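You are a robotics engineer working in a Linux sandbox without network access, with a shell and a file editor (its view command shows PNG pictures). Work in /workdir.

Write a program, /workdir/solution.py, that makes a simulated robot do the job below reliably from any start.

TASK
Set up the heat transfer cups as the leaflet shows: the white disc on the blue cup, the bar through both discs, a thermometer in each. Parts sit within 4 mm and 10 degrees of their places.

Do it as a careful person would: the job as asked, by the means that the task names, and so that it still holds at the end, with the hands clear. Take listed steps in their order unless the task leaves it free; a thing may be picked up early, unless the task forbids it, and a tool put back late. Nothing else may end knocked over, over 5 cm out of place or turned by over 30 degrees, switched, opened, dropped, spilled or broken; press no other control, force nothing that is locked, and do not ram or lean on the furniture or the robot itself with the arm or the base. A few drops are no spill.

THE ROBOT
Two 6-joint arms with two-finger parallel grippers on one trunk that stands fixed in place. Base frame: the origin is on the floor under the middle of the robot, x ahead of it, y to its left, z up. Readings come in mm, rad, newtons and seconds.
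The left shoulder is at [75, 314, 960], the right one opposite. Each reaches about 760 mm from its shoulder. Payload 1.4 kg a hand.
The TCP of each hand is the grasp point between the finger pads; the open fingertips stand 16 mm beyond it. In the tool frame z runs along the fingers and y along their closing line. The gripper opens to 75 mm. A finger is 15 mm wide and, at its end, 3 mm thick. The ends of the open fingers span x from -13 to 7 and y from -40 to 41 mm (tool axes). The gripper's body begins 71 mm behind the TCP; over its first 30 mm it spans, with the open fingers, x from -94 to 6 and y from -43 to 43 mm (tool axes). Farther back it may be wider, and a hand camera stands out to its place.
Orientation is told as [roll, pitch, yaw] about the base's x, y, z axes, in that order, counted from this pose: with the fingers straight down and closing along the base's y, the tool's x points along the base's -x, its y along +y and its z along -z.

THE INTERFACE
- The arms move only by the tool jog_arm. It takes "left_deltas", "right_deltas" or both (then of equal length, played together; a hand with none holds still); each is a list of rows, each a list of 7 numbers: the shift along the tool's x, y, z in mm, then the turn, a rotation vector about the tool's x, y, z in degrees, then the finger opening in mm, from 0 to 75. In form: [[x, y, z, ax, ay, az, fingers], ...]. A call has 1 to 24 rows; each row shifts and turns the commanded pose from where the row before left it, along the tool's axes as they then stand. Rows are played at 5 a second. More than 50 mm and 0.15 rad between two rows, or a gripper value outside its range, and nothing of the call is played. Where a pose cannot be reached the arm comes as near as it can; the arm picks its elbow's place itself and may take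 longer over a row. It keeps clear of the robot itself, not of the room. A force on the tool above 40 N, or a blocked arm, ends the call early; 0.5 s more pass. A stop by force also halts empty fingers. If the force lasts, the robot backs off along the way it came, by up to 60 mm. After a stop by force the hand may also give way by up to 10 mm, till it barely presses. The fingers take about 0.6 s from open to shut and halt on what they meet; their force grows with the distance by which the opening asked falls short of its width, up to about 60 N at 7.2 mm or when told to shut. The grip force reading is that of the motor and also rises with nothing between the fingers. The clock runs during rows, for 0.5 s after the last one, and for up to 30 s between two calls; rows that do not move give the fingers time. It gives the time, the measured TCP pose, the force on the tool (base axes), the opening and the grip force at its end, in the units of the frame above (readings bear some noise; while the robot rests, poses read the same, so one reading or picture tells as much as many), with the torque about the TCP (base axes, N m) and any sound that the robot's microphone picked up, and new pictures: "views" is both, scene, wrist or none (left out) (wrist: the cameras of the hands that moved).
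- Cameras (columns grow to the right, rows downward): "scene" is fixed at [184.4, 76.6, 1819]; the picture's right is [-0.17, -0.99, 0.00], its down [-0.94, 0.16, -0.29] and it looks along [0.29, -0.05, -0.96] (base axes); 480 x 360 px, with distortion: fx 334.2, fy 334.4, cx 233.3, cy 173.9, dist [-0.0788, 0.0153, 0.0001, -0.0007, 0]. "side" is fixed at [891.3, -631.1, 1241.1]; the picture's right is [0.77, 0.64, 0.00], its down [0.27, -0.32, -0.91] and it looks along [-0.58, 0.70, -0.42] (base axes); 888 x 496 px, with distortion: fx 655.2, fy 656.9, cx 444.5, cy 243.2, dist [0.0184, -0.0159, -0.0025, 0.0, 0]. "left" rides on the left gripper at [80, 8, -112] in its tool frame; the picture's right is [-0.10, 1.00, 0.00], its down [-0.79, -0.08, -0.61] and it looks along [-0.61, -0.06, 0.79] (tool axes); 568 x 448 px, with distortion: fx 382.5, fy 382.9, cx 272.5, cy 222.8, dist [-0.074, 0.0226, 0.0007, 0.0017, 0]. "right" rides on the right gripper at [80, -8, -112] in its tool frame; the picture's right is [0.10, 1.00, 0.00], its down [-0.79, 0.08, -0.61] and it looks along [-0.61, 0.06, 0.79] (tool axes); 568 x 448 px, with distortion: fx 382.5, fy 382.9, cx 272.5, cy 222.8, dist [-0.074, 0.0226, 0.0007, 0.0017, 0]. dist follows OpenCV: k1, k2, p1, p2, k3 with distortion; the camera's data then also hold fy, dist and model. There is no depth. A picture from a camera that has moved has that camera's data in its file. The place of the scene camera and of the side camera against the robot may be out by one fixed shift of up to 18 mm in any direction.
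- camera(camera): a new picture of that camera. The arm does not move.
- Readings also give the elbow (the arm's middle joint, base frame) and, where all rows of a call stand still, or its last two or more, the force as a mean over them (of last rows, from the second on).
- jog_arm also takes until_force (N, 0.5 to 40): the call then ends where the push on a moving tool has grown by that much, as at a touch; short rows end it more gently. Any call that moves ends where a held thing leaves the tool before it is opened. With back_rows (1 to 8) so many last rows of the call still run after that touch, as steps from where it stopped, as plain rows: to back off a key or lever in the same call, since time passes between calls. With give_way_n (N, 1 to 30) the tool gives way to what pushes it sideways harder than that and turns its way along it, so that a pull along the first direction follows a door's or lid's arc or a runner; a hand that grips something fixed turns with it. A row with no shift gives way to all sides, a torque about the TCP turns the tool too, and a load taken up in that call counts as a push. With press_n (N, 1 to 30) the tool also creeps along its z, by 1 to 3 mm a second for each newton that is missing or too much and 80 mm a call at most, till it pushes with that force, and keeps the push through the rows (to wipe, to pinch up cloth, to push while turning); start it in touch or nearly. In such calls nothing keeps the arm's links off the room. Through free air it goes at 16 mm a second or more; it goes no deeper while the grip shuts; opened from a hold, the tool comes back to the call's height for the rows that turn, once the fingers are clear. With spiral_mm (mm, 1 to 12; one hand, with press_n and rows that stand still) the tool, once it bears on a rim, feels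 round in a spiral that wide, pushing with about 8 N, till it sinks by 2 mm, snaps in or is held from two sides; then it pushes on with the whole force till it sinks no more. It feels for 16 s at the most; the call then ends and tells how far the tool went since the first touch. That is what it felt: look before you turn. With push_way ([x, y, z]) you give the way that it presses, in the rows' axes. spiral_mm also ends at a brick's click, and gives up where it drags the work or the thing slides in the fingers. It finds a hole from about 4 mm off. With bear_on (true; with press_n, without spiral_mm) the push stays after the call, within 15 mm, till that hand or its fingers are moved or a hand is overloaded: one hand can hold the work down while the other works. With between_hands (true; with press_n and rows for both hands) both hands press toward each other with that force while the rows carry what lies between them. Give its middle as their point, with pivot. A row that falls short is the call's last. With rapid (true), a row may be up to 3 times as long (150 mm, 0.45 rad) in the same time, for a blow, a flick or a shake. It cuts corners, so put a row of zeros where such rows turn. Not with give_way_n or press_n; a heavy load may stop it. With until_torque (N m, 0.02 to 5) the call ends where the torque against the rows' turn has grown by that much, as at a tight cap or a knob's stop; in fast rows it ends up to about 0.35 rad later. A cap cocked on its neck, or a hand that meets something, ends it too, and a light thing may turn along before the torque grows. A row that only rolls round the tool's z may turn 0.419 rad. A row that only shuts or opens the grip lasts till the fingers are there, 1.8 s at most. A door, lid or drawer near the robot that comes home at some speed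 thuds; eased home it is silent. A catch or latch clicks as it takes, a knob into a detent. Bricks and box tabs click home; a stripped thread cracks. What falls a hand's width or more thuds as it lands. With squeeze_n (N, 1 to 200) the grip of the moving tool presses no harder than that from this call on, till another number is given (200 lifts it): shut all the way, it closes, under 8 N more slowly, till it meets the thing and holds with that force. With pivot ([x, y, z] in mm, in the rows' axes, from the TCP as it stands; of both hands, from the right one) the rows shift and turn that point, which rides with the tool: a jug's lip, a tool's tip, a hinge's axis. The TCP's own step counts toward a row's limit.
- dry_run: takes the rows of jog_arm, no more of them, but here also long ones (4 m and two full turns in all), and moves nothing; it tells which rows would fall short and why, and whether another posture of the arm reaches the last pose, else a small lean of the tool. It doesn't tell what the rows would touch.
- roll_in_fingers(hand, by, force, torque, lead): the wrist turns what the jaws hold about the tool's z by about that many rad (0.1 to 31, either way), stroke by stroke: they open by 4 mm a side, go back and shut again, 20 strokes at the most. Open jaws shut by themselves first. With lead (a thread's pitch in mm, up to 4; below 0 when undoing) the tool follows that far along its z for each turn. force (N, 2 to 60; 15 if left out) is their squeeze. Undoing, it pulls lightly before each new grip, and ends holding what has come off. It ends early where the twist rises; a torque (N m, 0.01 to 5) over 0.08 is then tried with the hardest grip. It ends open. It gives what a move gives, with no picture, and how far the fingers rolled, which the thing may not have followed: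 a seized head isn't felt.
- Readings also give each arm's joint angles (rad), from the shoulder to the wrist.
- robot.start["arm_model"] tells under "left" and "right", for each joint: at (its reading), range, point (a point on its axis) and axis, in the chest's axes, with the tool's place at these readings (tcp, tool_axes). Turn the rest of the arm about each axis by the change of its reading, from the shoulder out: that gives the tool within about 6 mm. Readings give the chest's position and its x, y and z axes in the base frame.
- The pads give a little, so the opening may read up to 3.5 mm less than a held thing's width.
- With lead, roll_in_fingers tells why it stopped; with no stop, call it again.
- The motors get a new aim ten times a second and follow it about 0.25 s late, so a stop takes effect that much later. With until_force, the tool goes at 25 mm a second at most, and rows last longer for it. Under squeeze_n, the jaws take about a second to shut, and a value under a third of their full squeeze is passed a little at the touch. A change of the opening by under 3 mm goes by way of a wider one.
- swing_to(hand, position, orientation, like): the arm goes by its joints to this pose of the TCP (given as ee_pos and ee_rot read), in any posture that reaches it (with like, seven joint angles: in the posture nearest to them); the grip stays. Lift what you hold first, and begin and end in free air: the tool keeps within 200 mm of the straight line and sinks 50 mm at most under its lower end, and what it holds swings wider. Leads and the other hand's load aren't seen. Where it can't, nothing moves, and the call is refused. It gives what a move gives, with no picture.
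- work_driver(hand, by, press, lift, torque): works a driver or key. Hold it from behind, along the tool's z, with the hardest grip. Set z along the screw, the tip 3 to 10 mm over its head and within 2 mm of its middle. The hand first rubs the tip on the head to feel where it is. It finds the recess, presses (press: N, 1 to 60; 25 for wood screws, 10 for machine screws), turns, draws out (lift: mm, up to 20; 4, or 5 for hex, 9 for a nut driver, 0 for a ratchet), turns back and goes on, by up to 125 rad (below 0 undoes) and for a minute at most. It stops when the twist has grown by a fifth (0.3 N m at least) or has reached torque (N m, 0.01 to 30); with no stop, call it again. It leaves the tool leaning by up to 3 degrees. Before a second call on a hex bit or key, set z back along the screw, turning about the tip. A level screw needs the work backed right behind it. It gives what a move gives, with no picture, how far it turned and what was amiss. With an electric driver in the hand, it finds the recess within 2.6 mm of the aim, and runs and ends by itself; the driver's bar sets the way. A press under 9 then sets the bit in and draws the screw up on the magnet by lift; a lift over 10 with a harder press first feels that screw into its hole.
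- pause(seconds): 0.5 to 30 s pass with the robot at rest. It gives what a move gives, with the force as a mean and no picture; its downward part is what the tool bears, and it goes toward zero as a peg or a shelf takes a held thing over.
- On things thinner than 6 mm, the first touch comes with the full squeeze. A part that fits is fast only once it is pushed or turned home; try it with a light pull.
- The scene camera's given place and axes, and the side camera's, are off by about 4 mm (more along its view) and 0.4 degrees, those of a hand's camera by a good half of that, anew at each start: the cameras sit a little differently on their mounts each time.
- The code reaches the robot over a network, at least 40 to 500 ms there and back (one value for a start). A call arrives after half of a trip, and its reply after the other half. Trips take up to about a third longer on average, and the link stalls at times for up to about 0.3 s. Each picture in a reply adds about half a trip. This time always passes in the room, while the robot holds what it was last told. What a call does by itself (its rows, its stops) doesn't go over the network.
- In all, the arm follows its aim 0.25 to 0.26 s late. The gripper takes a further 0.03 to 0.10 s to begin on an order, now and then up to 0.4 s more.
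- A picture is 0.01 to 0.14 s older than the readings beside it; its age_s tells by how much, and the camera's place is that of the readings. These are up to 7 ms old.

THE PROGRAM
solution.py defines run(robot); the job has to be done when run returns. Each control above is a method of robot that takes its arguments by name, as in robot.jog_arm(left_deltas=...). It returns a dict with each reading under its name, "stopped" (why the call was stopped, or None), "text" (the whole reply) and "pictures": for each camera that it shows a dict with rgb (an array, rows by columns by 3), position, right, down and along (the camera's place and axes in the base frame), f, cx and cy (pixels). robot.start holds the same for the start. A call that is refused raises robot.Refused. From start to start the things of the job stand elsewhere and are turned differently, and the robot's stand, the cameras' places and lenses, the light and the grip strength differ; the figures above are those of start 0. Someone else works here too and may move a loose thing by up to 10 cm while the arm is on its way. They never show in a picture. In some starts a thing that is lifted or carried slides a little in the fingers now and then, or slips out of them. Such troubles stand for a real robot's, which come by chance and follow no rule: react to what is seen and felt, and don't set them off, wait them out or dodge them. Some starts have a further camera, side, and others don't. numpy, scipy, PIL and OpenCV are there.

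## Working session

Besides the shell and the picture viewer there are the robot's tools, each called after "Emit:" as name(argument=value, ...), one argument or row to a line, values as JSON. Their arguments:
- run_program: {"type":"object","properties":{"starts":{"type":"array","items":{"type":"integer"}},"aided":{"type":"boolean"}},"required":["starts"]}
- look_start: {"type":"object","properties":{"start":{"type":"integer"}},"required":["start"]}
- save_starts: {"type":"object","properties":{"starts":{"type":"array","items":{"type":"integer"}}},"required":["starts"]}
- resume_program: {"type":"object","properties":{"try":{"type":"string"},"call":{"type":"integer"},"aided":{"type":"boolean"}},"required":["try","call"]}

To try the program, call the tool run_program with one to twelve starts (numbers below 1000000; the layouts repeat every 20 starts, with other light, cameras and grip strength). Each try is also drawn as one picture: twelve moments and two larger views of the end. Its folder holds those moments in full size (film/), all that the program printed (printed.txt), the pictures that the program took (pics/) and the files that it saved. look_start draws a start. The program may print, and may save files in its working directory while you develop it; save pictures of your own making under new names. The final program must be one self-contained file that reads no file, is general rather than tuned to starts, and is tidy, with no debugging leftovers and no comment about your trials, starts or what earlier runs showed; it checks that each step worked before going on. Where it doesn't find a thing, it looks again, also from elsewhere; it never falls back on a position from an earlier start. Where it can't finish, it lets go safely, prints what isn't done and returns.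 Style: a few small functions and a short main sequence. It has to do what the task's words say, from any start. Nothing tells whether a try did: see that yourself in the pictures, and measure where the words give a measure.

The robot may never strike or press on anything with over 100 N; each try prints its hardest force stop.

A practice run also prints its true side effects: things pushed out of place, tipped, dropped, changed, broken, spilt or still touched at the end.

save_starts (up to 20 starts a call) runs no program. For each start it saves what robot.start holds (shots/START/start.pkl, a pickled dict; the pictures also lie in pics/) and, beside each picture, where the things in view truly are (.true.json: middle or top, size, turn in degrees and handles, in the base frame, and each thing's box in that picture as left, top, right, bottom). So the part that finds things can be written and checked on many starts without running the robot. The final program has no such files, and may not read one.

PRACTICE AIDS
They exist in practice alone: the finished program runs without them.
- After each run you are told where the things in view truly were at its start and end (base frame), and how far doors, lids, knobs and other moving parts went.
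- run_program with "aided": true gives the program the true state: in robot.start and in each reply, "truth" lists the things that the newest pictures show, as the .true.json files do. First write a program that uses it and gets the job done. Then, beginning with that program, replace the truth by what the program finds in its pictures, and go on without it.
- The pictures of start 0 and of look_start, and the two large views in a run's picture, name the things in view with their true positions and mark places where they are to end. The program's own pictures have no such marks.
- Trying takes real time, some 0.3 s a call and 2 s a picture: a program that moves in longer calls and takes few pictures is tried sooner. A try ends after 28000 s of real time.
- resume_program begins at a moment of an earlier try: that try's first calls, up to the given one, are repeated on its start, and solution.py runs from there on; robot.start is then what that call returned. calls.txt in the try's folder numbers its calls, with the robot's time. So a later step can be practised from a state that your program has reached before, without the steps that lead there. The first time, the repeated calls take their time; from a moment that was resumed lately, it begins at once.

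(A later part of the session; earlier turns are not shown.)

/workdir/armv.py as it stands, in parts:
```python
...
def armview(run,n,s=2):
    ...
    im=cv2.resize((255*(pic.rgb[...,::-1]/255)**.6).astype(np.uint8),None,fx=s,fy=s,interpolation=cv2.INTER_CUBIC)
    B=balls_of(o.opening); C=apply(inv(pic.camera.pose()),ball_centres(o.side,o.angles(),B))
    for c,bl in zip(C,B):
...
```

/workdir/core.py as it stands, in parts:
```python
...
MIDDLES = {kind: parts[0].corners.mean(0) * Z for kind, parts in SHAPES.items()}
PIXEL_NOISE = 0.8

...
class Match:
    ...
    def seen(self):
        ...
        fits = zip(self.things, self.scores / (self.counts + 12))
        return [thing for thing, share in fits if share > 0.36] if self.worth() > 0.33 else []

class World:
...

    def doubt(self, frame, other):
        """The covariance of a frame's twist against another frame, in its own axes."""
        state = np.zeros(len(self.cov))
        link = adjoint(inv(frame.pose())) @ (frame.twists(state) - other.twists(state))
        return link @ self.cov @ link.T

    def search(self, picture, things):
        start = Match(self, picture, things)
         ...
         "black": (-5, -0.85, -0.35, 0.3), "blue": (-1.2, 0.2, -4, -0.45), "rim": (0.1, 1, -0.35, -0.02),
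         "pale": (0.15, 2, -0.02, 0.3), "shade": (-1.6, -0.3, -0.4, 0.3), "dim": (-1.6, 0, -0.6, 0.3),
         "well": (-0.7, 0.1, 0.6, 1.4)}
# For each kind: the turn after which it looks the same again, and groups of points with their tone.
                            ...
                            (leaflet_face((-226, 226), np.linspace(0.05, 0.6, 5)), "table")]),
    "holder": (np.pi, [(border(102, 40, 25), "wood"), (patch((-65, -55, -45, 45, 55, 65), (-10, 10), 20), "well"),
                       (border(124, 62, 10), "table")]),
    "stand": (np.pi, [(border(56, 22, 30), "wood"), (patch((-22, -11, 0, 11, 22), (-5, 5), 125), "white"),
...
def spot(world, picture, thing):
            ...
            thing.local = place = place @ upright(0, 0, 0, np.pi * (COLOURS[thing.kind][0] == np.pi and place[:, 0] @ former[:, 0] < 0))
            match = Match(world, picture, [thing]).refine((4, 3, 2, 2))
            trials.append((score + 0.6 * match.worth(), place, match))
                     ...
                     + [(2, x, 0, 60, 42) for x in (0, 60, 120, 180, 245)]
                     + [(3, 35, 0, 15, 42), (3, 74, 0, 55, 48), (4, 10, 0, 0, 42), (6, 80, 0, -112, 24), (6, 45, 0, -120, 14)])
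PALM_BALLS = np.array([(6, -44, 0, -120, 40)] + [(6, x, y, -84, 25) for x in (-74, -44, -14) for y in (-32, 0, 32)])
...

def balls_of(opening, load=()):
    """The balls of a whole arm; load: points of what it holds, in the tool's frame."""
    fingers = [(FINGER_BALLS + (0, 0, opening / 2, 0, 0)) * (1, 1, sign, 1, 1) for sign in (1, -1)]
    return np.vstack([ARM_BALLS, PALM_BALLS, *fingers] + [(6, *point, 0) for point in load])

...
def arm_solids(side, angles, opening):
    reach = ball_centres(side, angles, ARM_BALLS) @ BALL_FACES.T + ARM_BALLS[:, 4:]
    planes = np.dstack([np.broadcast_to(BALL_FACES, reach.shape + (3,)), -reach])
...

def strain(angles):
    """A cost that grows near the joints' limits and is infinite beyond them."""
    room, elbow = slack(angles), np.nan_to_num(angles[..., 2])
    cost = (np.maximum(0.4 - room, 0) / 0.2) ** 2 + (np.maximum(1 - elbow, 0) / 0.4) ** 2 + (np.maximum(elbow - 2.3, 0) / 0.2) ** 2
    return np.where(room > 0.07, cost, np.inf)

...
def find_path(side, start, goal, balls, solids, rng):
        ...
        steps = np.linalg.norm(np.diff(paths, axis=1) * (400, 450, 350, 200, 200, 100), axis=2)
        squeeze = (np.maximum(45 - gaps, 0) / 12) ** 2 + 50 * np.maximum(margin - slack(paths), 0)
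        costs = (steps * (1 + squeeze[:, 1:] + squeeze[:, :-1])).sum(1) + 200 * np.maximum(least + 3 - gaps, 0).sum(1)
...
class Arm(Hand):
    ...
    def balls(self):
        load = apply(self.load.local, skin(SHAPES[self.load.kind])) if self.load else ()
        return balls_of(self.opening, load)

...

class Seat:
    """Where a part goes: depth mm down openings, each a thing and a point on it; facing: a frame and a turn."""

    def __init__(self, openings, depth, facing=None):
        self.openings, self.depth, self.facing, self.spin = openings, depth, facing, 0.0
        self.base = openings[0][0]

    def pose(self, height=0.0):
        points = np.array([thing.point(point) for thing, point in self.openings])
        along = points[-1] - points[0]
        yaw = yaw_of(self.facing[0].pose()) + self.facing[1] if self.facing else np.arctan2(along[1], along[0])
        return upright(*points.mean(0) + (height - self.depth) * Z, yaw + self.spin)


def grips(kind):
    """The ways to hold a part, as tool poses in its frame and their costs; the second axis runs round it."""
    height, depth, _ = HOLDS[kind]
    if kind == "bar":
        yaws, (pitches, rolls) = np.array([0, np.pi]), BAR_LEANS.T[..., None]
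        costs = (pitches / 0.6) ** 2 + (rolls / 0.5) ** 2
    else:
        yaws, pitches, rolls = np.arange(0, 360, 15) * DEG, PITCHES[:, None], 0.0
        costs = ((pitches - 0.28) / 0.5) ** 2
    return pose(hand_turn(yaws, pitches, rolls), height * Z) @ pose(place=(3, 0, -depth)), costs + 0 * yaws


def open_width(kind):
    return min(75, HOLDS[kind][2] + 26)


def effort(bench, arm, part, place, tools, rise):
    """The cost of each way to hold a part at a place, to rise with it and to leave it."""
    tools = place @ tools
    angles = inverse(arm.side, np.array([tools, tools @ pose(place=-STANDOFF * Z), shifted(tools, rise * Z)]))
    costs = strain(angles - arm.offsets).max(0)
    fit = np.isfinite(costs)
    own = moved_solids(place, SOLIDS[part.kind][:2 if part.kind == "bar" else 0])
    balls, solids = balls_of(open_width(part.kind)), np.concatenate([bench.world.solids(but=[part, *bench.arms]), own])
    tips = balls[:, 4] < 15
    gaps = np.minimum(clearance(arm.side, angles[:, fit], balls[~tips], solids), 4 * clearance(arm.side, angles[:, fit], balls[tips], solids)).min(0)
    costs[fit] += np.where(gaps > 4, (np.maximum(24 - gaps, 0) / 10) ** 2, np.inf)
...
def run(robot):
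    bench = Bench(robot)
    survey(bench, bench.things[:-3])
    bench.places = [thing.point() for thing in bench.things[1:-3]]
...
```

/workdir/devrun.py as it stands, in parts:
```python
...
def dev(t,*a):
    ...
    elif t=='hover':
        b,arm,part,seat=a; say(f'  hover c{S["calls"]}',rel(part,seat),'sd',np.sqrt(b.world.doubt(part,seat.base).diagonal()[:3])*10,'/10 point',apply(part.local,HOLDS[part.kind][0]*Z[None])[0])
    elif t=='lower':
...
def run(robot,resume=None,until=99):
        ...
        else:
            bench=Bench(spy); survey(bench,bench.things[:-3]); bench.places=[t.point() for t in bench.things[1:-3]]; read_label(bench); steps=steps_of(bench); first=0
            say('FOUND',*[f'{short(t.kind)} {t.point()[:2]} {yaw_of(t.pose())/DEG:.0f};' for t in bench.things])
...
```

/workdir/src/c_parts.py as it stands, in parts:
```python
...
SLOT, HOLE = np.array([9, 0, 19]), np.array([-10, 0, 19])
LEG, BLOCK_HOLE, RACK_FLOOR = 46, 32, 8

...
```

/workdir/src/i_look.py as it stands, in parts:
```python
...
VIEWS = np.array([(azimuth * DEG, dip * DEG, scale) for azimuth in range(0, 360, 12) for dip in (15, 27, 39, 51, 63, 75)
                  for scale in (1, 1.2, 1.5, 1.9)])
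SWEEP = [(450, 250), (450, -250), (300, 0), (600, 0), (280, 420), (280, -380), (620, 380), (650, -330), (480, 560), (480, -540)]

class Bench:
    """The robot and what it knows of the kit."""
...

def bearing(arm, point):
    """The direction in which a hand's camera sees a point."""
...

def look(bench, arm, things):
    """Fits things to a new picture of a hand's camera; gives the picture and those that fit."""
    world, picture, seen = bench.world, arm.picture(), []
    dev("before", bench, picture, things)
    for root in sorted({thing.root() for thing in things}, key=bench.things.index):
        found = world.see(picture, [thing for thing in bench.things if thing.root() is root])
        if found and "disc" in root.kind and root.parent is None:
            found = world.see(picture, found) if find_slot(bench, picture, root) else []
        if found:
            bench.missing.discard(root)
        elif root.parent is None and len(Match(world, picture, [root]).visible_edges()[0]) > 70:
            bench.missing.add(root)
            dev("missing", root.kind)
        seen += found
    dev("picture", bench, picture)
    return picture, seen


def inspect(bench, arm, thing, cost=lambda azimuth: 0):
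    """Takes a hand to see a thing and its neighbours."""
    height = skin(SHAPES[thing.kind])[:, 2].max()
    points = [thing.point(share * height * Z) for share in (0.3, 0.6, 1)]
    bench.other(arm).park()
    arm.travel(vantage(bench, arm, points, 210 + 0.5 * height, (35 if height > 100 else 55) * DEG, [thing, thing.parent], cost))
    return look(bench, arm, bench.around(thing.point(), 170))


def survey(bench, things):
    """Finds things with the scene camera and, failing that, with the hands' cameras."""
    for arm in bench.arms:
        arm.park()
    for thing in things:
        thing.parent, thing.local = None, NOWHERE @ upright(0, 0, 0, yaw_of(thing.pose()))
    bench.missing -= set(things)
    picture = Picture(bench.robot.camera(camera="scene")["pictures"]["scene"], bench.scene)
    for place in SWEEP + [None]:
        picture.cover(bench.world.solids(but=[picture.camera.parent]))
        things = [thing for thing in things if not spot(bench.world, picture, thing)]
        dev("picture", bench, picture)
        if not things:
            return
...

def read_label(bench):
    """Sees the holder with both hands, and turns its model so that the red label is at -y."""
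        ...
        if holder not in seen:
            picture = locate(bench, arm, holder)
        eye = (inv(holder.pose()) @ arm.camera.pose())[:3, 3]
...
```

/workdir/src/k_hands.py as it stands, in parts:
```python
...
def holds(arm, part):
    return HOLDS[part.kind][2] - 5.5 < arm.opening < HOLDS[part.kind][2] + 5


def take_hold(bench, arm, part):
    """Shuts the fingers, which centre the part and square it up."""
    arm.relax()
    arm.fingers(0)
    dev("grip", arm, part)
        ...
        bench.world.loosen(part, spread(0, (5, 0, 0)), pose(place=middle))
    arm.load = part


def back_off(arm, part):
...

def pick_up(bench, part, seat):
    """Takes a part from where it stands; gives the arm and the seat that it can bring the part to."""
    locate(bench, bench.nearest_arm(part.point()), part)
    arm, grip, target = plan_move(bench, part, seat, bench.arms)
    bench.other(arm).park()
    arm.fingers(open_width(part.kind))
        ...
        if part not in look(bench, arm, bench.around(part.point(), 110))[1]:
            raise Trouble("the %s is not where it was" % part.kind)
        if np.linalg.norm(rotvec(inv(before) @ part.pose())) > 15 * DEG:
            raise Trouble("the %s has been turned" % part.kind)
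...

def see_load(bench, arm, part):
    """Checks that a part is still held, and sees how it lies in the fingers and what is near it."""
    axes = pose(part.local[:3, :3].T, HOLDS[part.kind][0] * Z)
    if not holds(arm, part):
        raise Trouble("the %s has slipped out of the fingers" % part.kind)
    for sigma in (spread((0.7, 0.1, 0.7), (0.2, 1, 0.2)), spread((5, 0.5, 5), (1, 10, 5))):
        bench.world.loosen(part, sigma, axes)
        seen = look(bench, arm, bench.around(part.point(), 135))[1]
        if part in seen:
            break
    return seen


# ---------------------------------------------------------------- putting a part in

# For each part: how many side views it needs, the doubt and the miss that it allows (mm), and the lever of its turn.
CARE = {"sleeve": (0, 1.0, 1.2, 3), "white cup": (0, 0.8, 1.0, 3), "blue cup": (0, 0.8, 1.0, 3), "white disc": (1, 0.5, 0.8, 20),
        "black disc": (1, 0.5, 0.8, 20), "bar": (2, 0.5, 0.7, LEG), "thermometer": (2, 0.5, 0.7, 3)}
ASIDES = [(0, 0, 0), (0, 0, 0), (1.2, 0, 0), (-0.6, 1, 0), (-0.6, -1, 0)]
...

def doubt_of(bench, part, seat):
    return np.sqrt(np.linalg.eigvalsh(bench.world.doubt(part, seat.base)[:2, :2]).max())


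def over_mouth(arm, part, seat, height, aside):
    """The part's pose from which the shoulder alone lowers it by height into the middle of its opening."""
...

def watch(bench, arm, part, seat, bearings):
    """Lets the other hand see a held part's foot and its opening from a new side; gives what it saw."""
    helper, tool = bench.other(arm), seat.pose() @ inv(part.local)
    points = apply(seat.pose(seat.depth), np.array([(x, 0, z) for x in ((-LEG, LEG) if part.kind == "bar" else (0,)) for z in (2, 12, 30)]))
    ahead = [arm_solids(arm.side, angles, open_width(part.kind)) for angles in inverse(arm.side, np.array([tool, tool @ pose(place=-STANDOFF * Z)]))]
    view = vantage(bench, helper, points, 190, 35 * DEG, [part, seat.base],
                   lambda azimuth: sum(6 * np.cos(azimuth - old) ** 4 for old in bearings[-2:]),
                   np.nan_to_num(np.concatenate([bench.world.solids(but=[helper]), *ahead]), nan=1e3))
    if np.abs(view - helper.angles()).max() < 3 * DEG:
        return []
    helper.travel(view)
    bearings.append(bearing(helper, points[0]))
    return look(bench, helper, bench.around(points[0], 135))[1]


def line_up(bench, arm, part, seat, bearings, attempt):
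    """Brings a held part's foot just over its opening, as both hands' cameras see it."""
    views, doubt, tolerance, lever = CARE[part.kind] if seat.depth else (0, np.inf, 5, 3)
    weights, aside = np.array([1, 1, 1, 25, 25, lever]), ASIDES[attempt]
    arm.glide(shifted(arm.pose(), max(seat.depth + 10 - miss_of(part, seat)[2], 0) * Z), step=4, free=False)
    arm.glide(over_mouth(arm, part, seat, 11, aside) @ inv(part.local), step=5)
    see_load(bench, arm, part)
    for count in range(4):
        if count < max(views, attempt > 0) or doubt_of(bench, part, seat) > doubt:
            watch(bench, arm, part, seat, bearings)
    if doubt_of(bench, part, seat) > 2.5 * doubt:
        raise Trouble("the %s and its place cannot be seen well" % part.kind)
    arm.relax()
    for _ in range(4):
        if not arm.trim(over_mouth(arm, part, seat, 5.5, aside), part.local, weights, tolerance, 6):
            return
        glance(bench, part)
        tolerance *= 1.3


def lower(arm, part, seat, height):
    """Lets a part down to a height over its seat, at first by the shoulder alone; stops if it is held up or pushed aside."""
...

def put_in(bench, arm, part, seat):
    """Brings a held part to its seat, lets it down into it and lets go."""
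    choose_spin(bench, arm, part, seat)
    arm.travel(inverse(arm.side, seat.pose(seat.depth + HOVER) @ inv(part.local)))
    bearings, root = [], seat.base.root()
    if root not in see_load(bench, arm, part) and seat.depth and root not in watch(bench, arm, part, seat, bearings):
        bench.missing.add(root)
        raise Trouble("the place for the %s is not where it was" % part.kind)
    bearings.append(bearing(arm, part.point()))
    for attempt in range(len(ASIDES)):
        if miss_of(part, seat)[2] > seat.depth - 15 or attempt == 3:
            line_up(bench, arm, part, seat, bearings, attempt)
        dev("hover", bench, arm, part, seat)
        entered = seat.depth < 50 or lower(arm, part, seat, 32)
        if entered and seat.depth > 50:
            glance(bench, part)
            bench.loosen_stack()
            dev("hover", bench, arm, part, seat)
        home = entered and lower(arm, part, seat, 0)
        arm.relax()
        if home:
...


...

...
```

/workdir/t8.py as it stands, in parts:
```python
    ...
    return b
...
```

View /workdir/v/a.png

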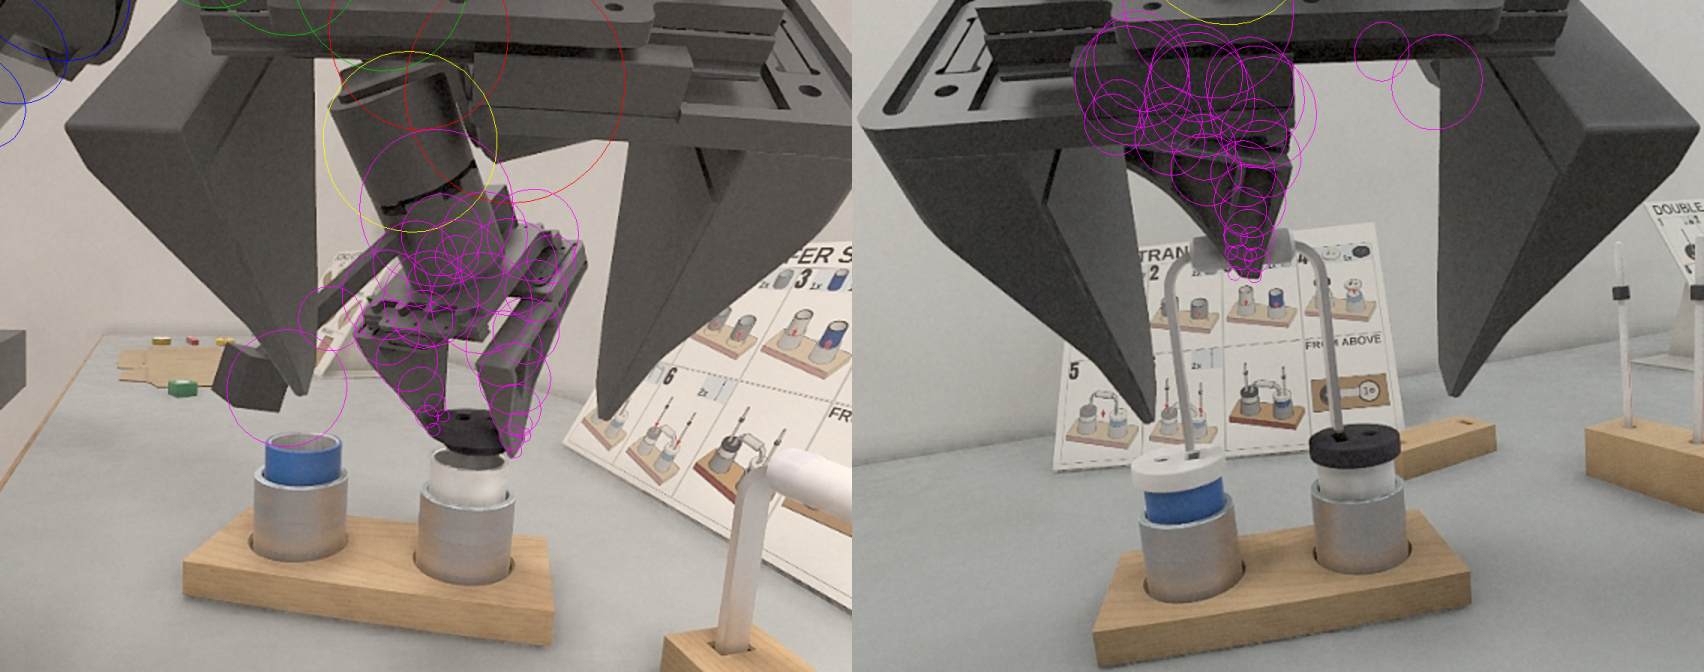

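```bash
cd /workdir && export OMP_NUM_THREADS=1 OPENBLAS_NUM_THREADS=1 && cp -r src bak/src3 && python - <<'EOF'
from ed import sub
sub('g','(6, 80, 0, -112, 24), (6, 45, 0, -120, 14)])','(6, 45, 0, -120, 13)])\nCAMERA_BALLS = {"left": (6, 89, 9, -124, 19), "right": (6, 89, -9, -124, 19)}')
sub('g','def balls_of(opening, load=()):','def balls_of(side, opening, load=()):')
sub('g','np.vstack([ARM_BALLS, PALM_BALLS, *fingers]','np.vstack([ARM_BALLS, CAMERA_BALLS[side], PALM_BALLS, *fingers]')
sub('g','''    reach = ball_centres(side, angles, ARM_BALLS) @ BALL_FACES.T + ARM_BALLS[:, 4:]''','''    balls = np.vstack([ARM_BALLS, CAMERA_BALLS[side]])
    reach = ball_centres(side, angles, balls) @ BALL_FACES.T + balls[:, 4:]''')
sub('g','''    cost = (np.maximum(0.4 - room, 0) / 0.2) ** 2 + (np.maximum(1 - elbow, 0) / 0.4) ** 2 + (np.maximum(elbow - 2.3, 0) / 0.2) ** 2
    return np.where(room > 0.07, cost, np.inf)''','''    cost = short_of(room, 0.4, 0.2) + short_of(room, 0.16, 0.04) + short_of(elbow, 1, 0.4) + short_of(-elbow, -2.3, 0.2)
    return np.where(room > 0.04, cost, np.inf)''')
sub('g','def strain(','''def short_of(value, enough, scale):
    return (np.maximum(enough - value, 0) / scale) ** 2


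def strain(''')
sub('g','(np.maximum(45 - gaps, 0) / 12) ** 2','short_of(gaps, 45, 12)')
sub('h','balls_of(self.opening, load)','balls_of(self.side, self.opening, load)')
sub('e','''if self.worth() > 0.33 else []''','''if self.worth() > 0.33 and self.counts.sum() > 25 else []''')
sub('e','''    def doubt(self, frame, other):
        """The covariance of a frame's twist against another frame, in its own axes."""
        state = np.zeros(len(self.cov))
        link = adjoint(inv(frame.pose())) @ (frame.twists(state) - other.twists(state))
        return link @ self.cov @ link.T
''','''    def doubt(self, frame, other, point):
        """How unsure it is where a frame lies sideways against another, at a point of the other."""
        state = np.zeros(len(self.cov))
        link = adjoint(pose(place=-other.point(point)))[:2] @ (frame.twists(state) - other.twists(state))
        return np.sqrt(np.linalg.eigvalsh(link @ self.cov @ link.T).max())
''')
sub('e','''    def search(self''','''    def family(self, root):
        return [frame for frame in self.frames if frame.kind and frame.root() is root]

    def search(self''')
sub('e','PIXEL_NOISE = 0.8','HEIGHTS = {kind: max(part.corners[:, 2].max() for part in parts if part.corners is not None) for kind, parts in SHAPES.items()}\nPIXEL_NOISE = 0.8')
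sub('f','match = Match(world, picture, [thing])','match = Match(world, picture, world.family(thing))')
sub('f','''(patch((-65, -55, -45, 45, 55, 65), (-10, 10), 20), "well"),
                       (border(124''','''(patch((-12, 0, 12), (-20, 20), 25), "wood"), (border(124''')
sub('f',''', "dim": (-1.6, 0, -0.6, 0.3),
         "well": (-0.7, 0.1, 0.6, 1.4)}''',''', "dim": (-1.6, 0, -0.6, 0.3)}''')
sub('c','LEG, BLOCK_HOLE, RACK_FLOOR = 46, 32, 8','LEG, BLOCK_HOLE, RACK_FLOOR, CUP_FLOOR = 46, 32, 8, 82.6')
s=open('src/i_look.py').read()
a=s.index('class Bench:'); b=s.index('def bearing(')
s=s[:a]+'''class Seat:
    """Where a part goes: depth mm down openings, each a thing and a point on it; facing: a frame and a turn."""

    def __init__(self, openings, depth, facing=None):
        self.openings, self.depth, self.facing, self.spin = openings, depth, facing, 0.0
        self.base = openings[0][0]

    def pose(self, height=0.0):
        points = np.array([thing.point(point) for thing, point in self.openings])
        along = points[-1] - points[0]
        yaw = yaw_of(self.facing[0].pose()) + self.facing[1] if self.facing else np.arctan2(along[1], along[0])
        return upright(*points.mean(0) + (height - self.depth) * Z, yaw + self.spin)


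class Bench:
    """The robot and what it knows of the kit."""

    def __init__(self, robot):
        self.robot, self.world = robot, World()
        self.arms = [Arm(self.world, robot, side) for side in SIDES]
        self.scene = Frame(self.world, None, camera_pose(robot.start["pictures"]["scene"]), spread(9, 0.4))
        self.table = Frame(self.world, None, upright(0, 0, TABLE), np.zeros(6))
        self.things = [Frame(self.world, None, NOWHERE, np.zeros(6), kind) for kind in KIT]
        self.holder, stand, block = self.find("holder", "stand", "block")
        self.racks = [Seat([(stand, (x, 0, HEIGHTS["stand"])) for x in (-LEG, LEG)], HEIGHTS["stand"] - RACK_FLOOR)]
        self.racks += [Seat([(block, (0, y, HEIGHTS["block"]))], HEIGHTS["block"] - RACK_FLOOR) for y in (BLOCK_HOLE, -BLOCK_HOLE)]
        self.seats = dict(zip(self.find("bar", "thermometer"), self.racks))
        self.missing, self.turned, self.places = set(self.things) - set(self.seats), set(), []
        self.reseat()

    def find(self, *kinds):
        return [thing for kind in kinds for thing in self.things if thing.kind == kind]

    def other(self, arm):
        return self.arms[1 - self.arms.index(arm)]

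    def nearest_arm(self, point):
        return min(self.arms, key=lambda arm: np.linalg.norm(point - BASES[arm.side]))

    def around(self, point, radius):
        return [thing for thing in self.things if thing.kind != "leaflet" and np.linalg.norm((thing.point() - point)[:2]) < radius]

    def reseat(self):
        """Takes each seated part to be somewhere within its play again, as any touch may shift it."""
        self.world.loosen(self.holder, standing(0.3, 0.1))
        for part, seat in self.seats.items():
            place = upright(*seat.pose()[:3, 3], yaw_of(part.pose() if seat.facing else seat.pose()))
            play = PLAY.get(part.kind, spread((0.6, 0.6, 0.15), (0.3, 0.3, 2 * bool(seat.facing))))
            self.world.settle(part, seat.base, place, play, pose(place=0.7 * seat.depth * Z))


def vantage(bench, arm, points, span, dip, past=(), cost=lambda azimuth: 0, solids=None):
    """Joint angles from which the hand camera sees the points, about span mm off and dip steep; None if there are none."""
    azimuths, dips, scales = VIEWS.T
    turns = hand_turn(azimuths, np.arccos(-SIGHT[0]) - dips)
    eyes = np.mean(points, axis=0) - span * scales[:, None] * (turns @ SIGHT)
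    angles = inverse(arm.side, pose(turns, eyes - turns @ arm.camera.local[:3, 3]))
    costs = strain(angles - arm.offsets) + ((dips - dip) / (22 * DEG)) ** 2 + 3 * (scales - 1) + cost(azimuths)
    fit = np.isfinite(costs)
    angles, eyes, costs = angles[fit], eyes[fit], costs[fit]
    gaps = clearance(arm.side, angles, arm.balls(), bench.world.solids(but=[arm]) if solids is None else solids)
    costs += np.where(gaps > 24, short_of(gaps, 55, 15), np.inf) + 0.3 * np.abs(angles - arm.angles()).sum(1)
    costs += 12 * hidden(np.array(points), eyes[:, None], bench.world.solids(but=[arm, *past])).mean(1)
    return angles[costs.argmin()] if np.isfinite(costs).any() else None


'''+s[b:]
a=s.index('def look('); b=s.index('def read_label(')
s=s[:a]+'''def look(bench, arm, things):
    """Fits things to a new picture of a hand's camera, and notes those that are gone; gives the picture and those that fit."""
    world, picture, seen = bench.world, arm.picture(), []
    dev("before", bench, picture, things)
    for root in sorted({thing.root() for thing in things}, key=bench.things.index):
        found = world.see(picture, world.family(root))
        if found:
            bench.missing.discard(root)
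        elif root.parent is None and len(Match(world, picture, [root]).visible_edges()[0]) > 70:
            bench.missing.add(root)
            dev("missing", root.kind)
        if found and "disc" in root.kind and root.parent is None:
            found = world.see(picture, found) if find_slot(bench, picture, root) else []
        seen += found
    dev("picture", bench, picture)
    return picture, seen


def inspect(bench, arm, thing, cost=lambda azimuth: 0):
    """Takes a hand to see a thing and its neighbours."""
    height = HEIGHTS[thing.kind]
    points = [thing.point(share * height * Z) for share in (0.3, 0.6, 1)]
    bench.other(arm).park()
    view = vantage(bench, arm, points, 210 + 0.5 * height, (35 if height > 100 else 55) * DEG, [thing, thing.parent], cost)
    if view is None:
        raise Trouble("the %s hand finds no place from which to see the %s" % (arm.side, thing.kind))
    arm.travel(view)
    return look(bench, arm, bench.around(thing.point(), 170))


def survey(bench):
    """Finds the missing things with the scene camera and, failing that, with the hands' cameras."""
    if not bench.missing:
        return
    for arm in bench.arms:
        arm.park()
    things = [thing for thing in bench.things if thing in bench.missing]
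    for thing in things:
        thing.parent, thing.local = None, NOWHERE @ upright(0, 0, 0, yaw_of(thing.pose()))
    picture = Picture(bench.robot.camera(camera="scene")["pictures"]["scene"], bench.scene)
    for place in SWEEP + [None]:
        picture.cover(bench.world.solids(but=[picture.camera.parent]))
        bench.missing -= {thing for thing in things if thing in bench.missing and spot(bench.world, picture, thing)}
        dev("picture", bench, picture)
        if not bench.missing.intersection(things):
            return
        if place:
            point = bench.table.point((*place, 0))
            arm = bench.nearest_arm(point)
            bench.other(arm).park()
            view = vantage(bench, arm, [point], 420, 60 * DEG)
            if view is not None:
                arm.travel(view)
                picture = look(bench, arm, bench.around(point, 250))[0]
    raise Trouble("the %s is nowhere to be seen" % " and the ".join(thing.kind for thing in bench.missing))


def locate(bench, thing, arm=None):
    """Sees a thing from near by; where it is not found, it is looked for anew."""
    tried = []
    for _ in range(5):
        bench.reseat()
        hand = arm or bench.nearest_arm(thing.point())
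        picture, seen = inspect(bench, hand, thing, unlike(tried))
        if thing in seen and not bench.missing:
            return picture
        tried.append(bearing(hand, thing.point()))
        if len(tried) % 2 == 0 and thing.root() not in seen:
            bench.missing.add(thing.root())
        survey(bench)
    raise Trouble("the %s is not recognised" % thing.kind)


'''+s[b:]
s=s.replace('locate(bench, arm, holder)','locate(bench, holder, arm)').replace('(1, 1.2, 1.5, 1.9)','(1, 1.2, 1.5, 1.9, 2.3)')
s=s.replace('''

class Seat:''','''
KIT = ("leaflet", "holder", "stand", "block", "blue cup", "white disc", "black disc", "sleeve", "sleeve", "white cup",
       "bar", "thermometer", "thermometer")
PLAY = {"bar": spread((0.7, 0.7, 0.3), (1.5, 0.2, 0.7)), "thermometer": spread((0.6, 0.6, 0.4), (1.8, 1.8, 0))}


class Seat:''')
open('src/i_look.py','w').write(s)
EOF
cat > src/j_plan.py <<'EOF'


# ---------------------------------------------------------------- choosing a grip

# For each part: the height at which it is held, how deep in the fingers, and the least and most opening with it.
HOLDS = {"sleeve": (48, 2, 55, 64), "white cup": (68, 10, 44, 53), "blue cup": (68, 10, 44, 53), "white disc": (15, 10, 52.5, 62),
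         "black disc": (15, 10, 52.5, 62), "bar": (119, 4, 17, 30), "thermometer": (184, 2, 3.5, 11)}
YAWS, PITCHES = np.arange(0, 360, 6) * DEG, np.r_[-48:0:8, 0:90:4] * DEG
BAR_LEANS = np.array([(pitch, roll) for pitch in range(-48, 49, 8) for roll in range(-60, 61, 6)]) * DEG
STANDOFF, HOVER = 45, 22


def grips(kind):
    """The ways to hold a part, as tool poses in its frame and their costs; the second axis runs round it."""
    height, depth = HOLDS[kind][:2]
    if kind == "bar":
        yaws, (pitches, rolls) = np.array([0, np.pi]), BAR_LEANS.T[..., None]
        costs = (pitches / 0.6) ** 2 + (rolls / 0.5) ** 2
    else:
        yaws, pitches, rolls = YAWS, PITCHES[:, None], 0.0
        costs = ((pitches - 0.28) / 0.5) ** 2
    return pose(hand_turn(yaws, pitches, rolls), height * Z) @ pose(place=(3, 0, -depth)), costs + 0 * yaws


def open_width(kind):
    return min(75, HOLDS[kind][3] + 22)


def effort(bench, arm, part, place, tools, rise):
    """The cost of each way to hold a part at a place, to rise with it and to leave it."""
    tools = place @ tools
    angles = inverse(arm.side, np.array([tools, tools @ pose(place=-STANDOFF * Z), shifted(tools, rise * Z)]))
    costs = strain(angles - arm.offsets).max(0)
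    fit = np.isfinite(costs)
    own = moved_solids(place, SOLIDS[part.kind][:8 if part.kind == "bar" else 0:4])
    balls, solids = balls_of(arm.side, open_width(part.kind)), np.concatenate([bench.world.solids(but=[part, *bench.arms]), own])
    tips = balls[:, 4] < 15
    gaps = np.minimum(clearance(arm.side, angles[:, fit], balls[~tips], solids), 4 * clearance(arm.side, angles[:, fit], balls[tips], solids)).min(0)
    costs[fit] += np.where(gaps > -2, short_of(gaps, 24, 10) + short_of(gaps, 9, 2), np.inf)
    return costs


def rise_of(part):
    """How far a part is lifted to come clear of what it stands in."""
    rim = part.parent.point(HEIGHTS[part.parent.kind] * Z)[2] if part.parent else TABLE
    return 25 + max(rim - part.point()[2], 10)


def seat_effort(bench, arm, part, seat, tools):
    seat.spin = 0.0
    return effort(bench, arm, part, seat.pose(), tools, seat.depth + HOVER + 5)


def stops_for(bench, part):
    """Empty places where a part can stand for a while."""
    if part.kind in PLAY:
        holes = [Seat([(disc, HOLE)], CUP_FLOOR) for disc in bench.seats if "disc" in disc.kind]
        stops = bench.racks[:1] if part.kind == "bar" else bench.racks[1:] + holes
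        return [stop for stop in stops if all(thing.kind != part.kind for thing in bench.around(stop.pose()[:3, 3], 12) if thing in bench.seats)]
    pairs = np.array(bench.places)[bench.world.rng.integers(len(bench.places), size=(300, 2))]
    spots = pairs[:, 0] + bench.world.rng.random((300, 1)) * (pairs[:, 1] - pairs[:, 0])
    gaps = np.min([distance(spots + height * Z, bench.world.solids(but=[part, *bench.arms])) for height in (15, 90)], axis=0)
    spots = sorted(spots[gaps > 62], key=lambda point: np.linalg.norm(point[:2] - (380, 0)))
    return [Seat([(bench.table, (x, y, 0))], 0) for x, y, _ in spots[:60:6]]


def plan_move(bench, part, seat, spurned):
    """The arm and grip that take a part to its seat, or else to a stop on the way: (arm, grip, seat)."""
    tools, costs = grips(part.kind)
    taking = {arm: costs + effort(bench, arm, part, part.pose(), tools, rise_of(part)) for arm in bench.arms}
    for arm, approach in spurned:
        taking[arm] += 6 * np.maximum((part.pose() @ tools)[..., :3, 2] @ approach, 0) ** 30
    spun = (lambda cost: cost) if seat.facing else (lambda cost: cost.min(1, keepdims=True))
    seating = {arm: spun(seat_effort(bench, arm, part, seat, tools)) for arm in bench.arms}
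    options = [(taking[arm] + seating[arm], arm, seat, 0) for arm in bench.arms]
    for stop in stops_for(bench, part) if min(option[0].min() for option in options) > 6 else ():
        there = {arm: seat_effort(bench, arm, part, stop, tools) for arm in bench.arms}
        for steps in range(0, len(YAWS), 2) if seat.facing else [0]:
            turned = {arm: np.roll(there[arm], -steps, 1) for arm in bench.arms}
            onward = min((costs + turned[arm] + seating[arm]).min() for arm in bench.arms)
            options += [(taking[arm] + spun(turned[arm]) + onward + 5, arm, stop, steps) for arm in bench.arms]
    total, arm, target, steps = min(options, key=lambda option: option[0].min())
    if not np.isfinite(total.min()):
        raise Trouble("the %s is out of reach" % part.kind)
    if seat.facing and target is not seat:
        target.facing = bench.table, YAWS[steps]
    grip = tools[np.unravel_index(total.argmin(), total.shape)]
    dev("plan", part, arm, grip, total.min(), target is seat)
    return arm, grip, target


def choose_spin(bench, arm, part, seat):
    """Picks the turn about the upright in which a held part is best put down; gives its cost."""
    spins = np.radians([0] if seat.facing else [0, 180] if part.kind == "bar" else range(0, 360, 5))
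    tools = upright(0, 0, 0, spins) @ inv(part.local)
    costs = seat_effort(bench, arm, part, seat, tools)
    costs += np.nan_to_num(inverse(arm.side, seat.pose() @ tools)[:, 4:] ** 2).sum(1)
    seat.spin = spins[costs.argmin()]
    return costs.min()
EOF
python - <<'EOF'
from ed import sub
sub('j','SOLIDS[part.kind][:8 if part.kind == "bar" else 0:4]','SOLIDS[part.kind][:2 if part.kind == "bar" else 0]')
sub('k','return HOLDS[part.kind][2] - 5.5 < arm.opening < HOLDS[part.kind][2] + 5','return HOLDS[part.kind][2] < arm.opening < HOLDS[part.kind][3]')
sub('k','''    arm.load = part

''','''    bench.seats.pop(part, None)
    arm.load = part

''')
sub('k','''def pick_up(bench, part, seat):
    """Takes a part from where it stands; gives the arm and the seat that it can bring the part to."""
    locate(bench, bench.nearest_arm(part.point()), part)
    arm, grip, target = plan_move(bench, part, seat, bench.arms)
''','''def pick_up(bench, arm, part, grip):
    """Takes a part from where it stands."""
''')
sub('k','''[1]:
            raise Trouble("the %s is not where it was" % part.kind)''','''[1] or bench.missing:
            raise Trouble("the %s or a neighbour is not where it was" % part.kind)''')
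sub('k','''    take_hold(bench, arm, part)
    arm.glide(shifted(arm.pose(), rise_of(bench, part) * Z), step=5)
    return arm, target
''','''    rise = rise_of(part)
    take_hold(bench, arm, part)
    arm.glide(shifted(arm.pose(), rise * Z), step=5)
    see_load(bench, arm, part)
''')
s=open('src/k_hands.py').read()
a=s.index('def see_load('); b=s.index('# ---------------------------------------------------------------- putting')
s=s[:a]+'''def see_load(bench, arm, part):
    """Checks that a part is still held, and sees how it lies in the fingers and what is near it."""
    axes = pose(part.local[:3, :3].T, HOLDS[part.kind][0] * Z)
    if not holds(arm, part):
        raise Trouble("the %s has slipped out of the fingers" % part.kind)
    for sigma in (spread((0.7, 0.1, 0.7), (0.2, 1, 0.2)), spread((5, 0.5, 5), (1, 10, 5))):
        bench.world.loosen(part, sigma, axes)
        if part in look(bench, arm, bench.around(part.point(), 135))[1]:
            return


'''+s[b:]
a=s.index('def doubt_of('); b=s.index('def over_mouth(')
s=s[:a]+'''def doubt_of(bench, part, seat):
    return max(bench.world.doubt(part, *opening) for opening in seat.openings)


'''+s[b:]
a=s.index('def watch('); b=s.index('def lower(')
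s=s[:a]+'''def watch(bench, arm, part, seat, bearings):
    """Lets the other hand see a held part's foot and its opening from a new side, if it can get there."""
    helper, tool = bench.other(arm), seat.pose() @ inv(part.local)
    points = [thing.point(point) + z * Z for thing, point in seat.openings for z in (2, 12, 30)]
    ahead = [arm_solids(arm.side, angles, open_width(part.kind)) for angles in inverse(arm.side, np.array([tool, tool @ pose(place=-STANDOFF * Z)]))]
    view = vantage(bench, helper, points, 190, 35 * DEG, [part, seat.base],
                   lambda azimuth: sum(6 * np.cos(azimuth - old) ** 4 + 30 * np.cos(azimuth - old) ** 100 for old in bearings[-2:]),
                   np.nan_to_num(np.concatenate([bench.world.solids(but=[helper]), *ahead]), nan=1e3))
    if view is not None and np.abs(view - helper.angles()).max() > 3 * DEG:
        helper.travel(view)
        bearings.append(bearing(helper, points[0]))
        look(bench, helper, bench.around(points[0], 135))


def line_up(bench, arm, part, seat, attempt):
    """Brings a held part's foot just over its opening, as both hands' cameras see it."""
    views, doubt, tolerance, lever = CARE[part.kind] if seat.depth else (0, np.inf, 5, 3)
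    weights, aside = np.array([1, 1, 1, 25, 25, lever]), ASIDES[attempt]
    arm.glide(shifted(arm.pose(), max(seat.depth + 10 - miss_of(part, seat)[2], 0) * Z), step=4, free=False)
    arm.glide(over_mouth(arm, part, seat, 11, aside) @ inv(part.local), step=5)
    arm.relax()
    see_load(bench, arm, part)
    bearings = [] if part.kind in PLAY else [bearing(arm, part.point())]
    for turn in range(4):
        for count in range(1 if turn else 4):
            if (turn == 0 and count < max(views, attempt > 0)) or doubt_of(bench, part, seat) > doubt:
                watch(bench, arm, part, seat, bearings)
        if doubt_of(bench, part, seat) > 3 * doubt or bench.missing:
            raise Trouble("the %s and its place cannot be seen well" % part.kind)
        if not arm.trim(over_mouth(arm, part, seat, 5.5, aside), part.local, weights, tolerance * 1.3 ** turn, 6):
            return
        glance(bench, part)


'''+s[b:]
a=s.index('def put_in('); b=s.index('def in_place(')
s=s[:a]+'''def put_in(bench, arm, part, seat):
    """Brings a held part to its seat, lets it down into it and lets go."""
    if not np.isfinite(choose_spin(bench, arm, part, seat)):
        raise Trouble("the %s cannot be brought to its place" % part.kind)
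    bench.other(arm).park()
    arm.travel(inverse(arm.side, seat.pose(seat.depth + HOVER) @ inv(part.local)))
    see_load(bench, arm, part)
    for attempt in range(len(ASIDES)):
        if miss_of(part, seat)[2] > seat.depth - 15 or attempt == 3:
            line_up(bench, arm, part, seat, attempt)
        dev("hover", bench, arm, part, seat)
        entered = seat.depth < 50 or lower(arm, part, seat, 32)
        if entered and seat.depth > 50:
            glance(bench, part)
            bench.reseat()
            dev("hover", bench, arm, part, seat)
        home = entered and lower(arm, part, seat, 0)
        arm.relax()
        if home:
            bench.world.settle(part, seat.base if seat.depth else None, part.pose(), spread((1.2, 1.2, 2), (2.5, 2.5, 2)), pose(place=MIDDLES[part.kind]))
            return back_off(arm, part)
        bench.reseat()
    arm.glide(shifted(arm.pose(), (seat.depth + HOVER - miss_of(part, seat)[2]) * Z), step=4, free=False)
    raise Trouble("the %s does not go in" % part.kind)


'''+s[b:]
a=s.index('def recover(')
s=s[:a]+'''def deliver(bench, arm, part, seat):
    """Puts a held part into a seat and notes it there, once that has been seen."""
    put_in(bench, arm, part, seat)
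    if not seat.depth:
        bench.world.settle(part, None, upright(*part.point()[:2], TABLE, yaw_of(part.pose())), standing(3, 3))
    elif sits(bench, arm, part, seat):
        bench.seats[part] = seat
        bench.reseat()


def set_aside(bench, arm):
    """Stands a held part in the handiest empty place."""
    part = arm.load
    stops = sorted(stops_for(bench, part), key=lambda stop: choose_spin(bench, arm, part, stop))
    if not stops:
        raise Trouble("there is no room for the %s" % part.kind)
    deliver(bench, arm, part, stops[0])


def take_stock(bench):
    """Notes parts that have left the fingers, and finds again whatever has gone from its place."""
    for arm in bench.arms:
        if arm.load:
            arm.play(rest=1)
        if arm.load and not holds(arm, arm.load):
            bench.missing.add(arm.load)
            bench.world.settle(arm.load, None, NOWHERE, np.zeros(6))
            arm.load = None
    survey(bench)


def fit_part(bench, part, seat):
    """Gets a part into its seat, if need be by way of a stop and with several tries."""
    spurned, target, failures = [], seat, 0
    for _ in range(12):
        try:
            take_stock(bench)
            if part.parent not in bench.arms:
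                locate(bench, part)
                arm, grip, target = plan_move(bench, part, seat, spurned)
                spurned.append((arm, (part.pose() @ grip)[:3, 2]))
                pick_up(bench, arm, part, grip)
                failures = 0
            if failures < 2:
                deliver(bench, part.parent, part, target)
                spurned.clear()
            else:
                set_aside(bench, part.parent)
        except (Trouble, bench.robot.Refused) as trouble:
            dev("trouble", trouble)
            failures += 1
        if bench.seats.get(part) is seat:
            return
    raise Trouble("the %s could not be fitted" % part.kind)
'''
s=s.replace('"bar": (2, 0.5, 0.7, LEG), "thermometer": (2, 0.5, 0.7, 3)','"bar": (2, 0.7, 0.7, LEG), "thermometer": (2, 0.7, 0.7, 3)').replace('(1, 0.5, 0.8, 20)','(1, 0.6, 0.8, 20)')
open('src/k_hands.py','w').write(s)
sub('m','82.6','CUP_FLOOR',9)
sub('m','survey(bench, bench.things[:-3])','survey(bench)')
sub('devrun.py','survey(bench,bench.things[:-3])','survey(bench)')
sub('devrun.py',"'sd',np.sqrt(b.world.doubt(part,seat.base).diagonal()[:3])*10,'/10 point'","f'sd {doubt_of(b,part,seat):.2f} point'")
sub('t8.py',"arm,g,tg=plan_move(b,part,seat,b.arms); b.world.settle(part,None,tg.pose(),np.zeros(6))","arm,g,tg=plan_move(b,part,seat,[]); b.world.settle(part,tg.base if tg.depth else None,tg.pose(),np.zeros(6)); b.seats.pop(part,None)\n                if tg.depth: b.seats[part]=tg")
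sub('t8.py',"    for a in b.arms:","    b.missing=set()\n    for a in b.arms:")
sub('armv.py','balls_of(o.opening)','balls_of(o.side,o.opening)')
sub('t4.py',"Match(w,pic,[th])","Match(w,pic,[th])")
EOF
./build.sh; (python t8.py 0 1 2 3 4 5 6 7 8 9 > /tmp/a.txt &  python t8.py 10 11 12 13 14 15 16 17 18 19 >/tmp/b.txt; wait); cat /tmp/a.txt /tmp/b.txt;  (python t4.py 0 1 2 3 4 5 6 7 8 9 > /tmp/a.txt & python t4.py 10 11 12 13 14 15 16 17 18 19 > /tmp/b.txt; wait); cat /tmp/a.txt /tmp/b.txt | cut -c1-66
```

```text
0 sle:l20/0 sle:l16/0 blc:r40/1 whc:l20/0 whi:r16/5R whi:l24/0 bli:l16/0 bab:r52/4 tht:r68/3 tht:r88/7 2s
1 sle:l20/0 sle:l16/0 blc:l24/0 whc:l16/0 whi:r48/8R whi:l24/0 bli:l16/2 bab:l57/4 tht:r56/2 tht:r64/3 2s
2 sle:l24/0 sle:l16/0 blc:r56/2 whc:l20/0 whi:r16/5R whi:l28/0 bli:l16/0 bab:l43/3 tht:l64/3 tht:r44/1 1s
3 sle:l20/0 sle:l16/0 whc:l24/0 blc:r16/0 bli:l40/3 whi:r32/1 bab:r20/1 tht:r36/0 tht:r32/0 1s
4 sle:l16/0 sle:l28/0 whc:r32/0 blc:r16/0 bli:l16/0 whi:r16/0 bab:r20/1 tht:r40/1 tht:r36/1 1s
5 sle:l16/0 sle:l20/0 blc:l28/0 whc:l16/0 whi:r12/6R whi:r32/0 bli:l16/0 bab:r34/1 tht:r52/2 tht:r36/0 1s
6 sle:l24/0 sle:l16/0 blc:r20/1 whc:l16/0 whi:l32/0 bli:l16/0 bab:l36/2 tht:r32/0 tht:r28/0 1s
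7 sle:l28/0 sle:l16/0 whc:l32/0 blc:r16/0 bli:r20/5R bli:r16/0 whi:r44/39 bab:r20/0 tht:r36/1 tht:r32/0 3s
8 sle:l16/0 sle:l8/1 whc:l16/0 blc:r20/5R blc:l16/0 bli:l16/0 whi:r20/5R whi:l16/0 bab:l34/2 tht:r80/11R tht:l28/0 tht:r80/5 3s
9 sle:l36/1 sle:l16/0 whc:l24/0 blc:l48/1 bli:l28/0 whi:r32/0 bab:r36/2 tht:r44/1 tht:r44/1 1s
10 sle:r24/0 sle:l16/0 blc:r28/0 whc:l16/0 whi:r28/1 bli:l48/7R bli:l16/0 bab:r40/2 tht:r48/1 tht:r36/1 2s
11 sle:l16/0 sle:l16/0 blc:l16/0 whc:l20/0 whi:r28/0 bli:l16/0 bab:r29/1 tht:r48/1 tht:r32/0 1s
12 sle:l24/0 sle:l16/0 blc:r32/1 whc:l16/0 whi:l20/0 bli:l16/0 bab:r25/1 tht:r40/1 tht:r28/0 1s
13 sle:l16/0 sle:l20/0 whc:l36/0 blc:r32/0 bli:l16/0 whi:l24/0 bab:l38/2 tht:r64/3 tht:r44/1 1s
14 sle:l36/1 sle:l4/0 blc:r36/0 whc:l16/0 whi:l16/0 bli:l16/0 bab:l25/2 tht:r52/2 tht:r32/0 1s
15 sle:l16/0 sle:r44/1 blc:r48/2 whc:l24/0 whi:l48/4 bli:l28/0 bab:l33/1 tht:r64/3 tht:r60/3 1s
16 sle:l16/0 sle:r16/0 whc:l16/0 blc:r16/0 bli:l32/0 whi:r8/3 bab:r14/1 tht:r28/0 tht:r36/1 1s
17 sle:l16/0 sle:l16/0 blc:l16/0 whc:l16/0 whi:r32/2 bli:l16/0 bab:l27/1 tht:r36/0 tht:r48/1 2s
18 sle:l16/0 sle:l8/1 whc:l16/0 blc:r16/0 bli:l16/0 whi:r28/0 bab:r20/1 tht:r40/1 tht:r28/0 2s
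19 sle:l16/0 sle:l16/0 blc:r36/0 whc:l28/0 whi:l28/0 bli:l16/0 bab:r24/0 tht:r40/1 tht:r36/1 1s
0 L1.19 hod 96+48/79+17 sta 81+30/54+5 blo 90+36/64+11 blc 76+21/5
1 L1.19 hod 94+46/76+20 sta 85+32/54+3 blo 83+33/68+11 blc 54+16/5
2 L1.37 hod 90+43/78+17 sta 81+25/60+6 blo 83+32/71+11 blc 73+17/5
3 L1.17 hod 91+43/74+12 sta 79+33/60+7 blo 84+33/62+8 blc 0+0/53+4
4 L1.26 hod 85+33/77+17 sta 81+25/62+5 blo 90+32/69+12 blc 69+18/5
5 L1.25 hod 98+47/82+21 sta 89+31/63+0 blo 94+37/61+14 blc 75+23/5
6 L1.31 hod 96+49/75+21 sta 93+39/55+4 blo 93+39/64+13 blc 84+26/5
7 L1.25 hod 86+40/65+18 sta 85+28/56+0 blo 86+34/71+15 blc 74+18/5
8 L1.24 hod 69+22/72+10? sta 90+32/58+4 blo 96+35/86+17 blc 77+24/
9 L1.31 hod 94+48/78+20 sta 84+30/53+30 blo 93+38/59+20 blc 75+24/
10 L1.29 hod 98+44/82+16 sta 90+35/59+0 blo 94+35/66+12 blc 84+19/
11 L1.32 hod 100+47/82+21 sta 86+29/57+6 blo 96+38/67+12 blc 74+22
12 L1.18 hod 93+44/79+16 sta 83+30/54+6 blo 86+35/74+7 blc 76+20/5
13 L1.16 hod 97+46/83+20 sta 83+30/54+14 blo 83+35/66+11 blc 78+19
14 L1.19 hod 88+38/71+12 sta 83+25/63+0 blo 89+30/74+5 blc 66+12/5
15 L1.26 hod 89+45/81+23 sta 84+34/53+10 blo 94+34/63+5 blc 70+20/
16 L1.25 hod 70+33/69+19 sta 93+34/55+17 blo 94+36/76+17 blc 73+22
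17 L1.16 hod 94+49/73+21 sta 78+28/56+9 blo 87+37/63+14 blc 59+10/
18 L1.25 hod 99+48/77+22 sta 94+36/61+28 blo 84+37/70+11 blc 77+23
19 L1.24 hod 68+26/67+6? sta 82+34/51+11 blo 94+35/83+16 blc 73+21
```

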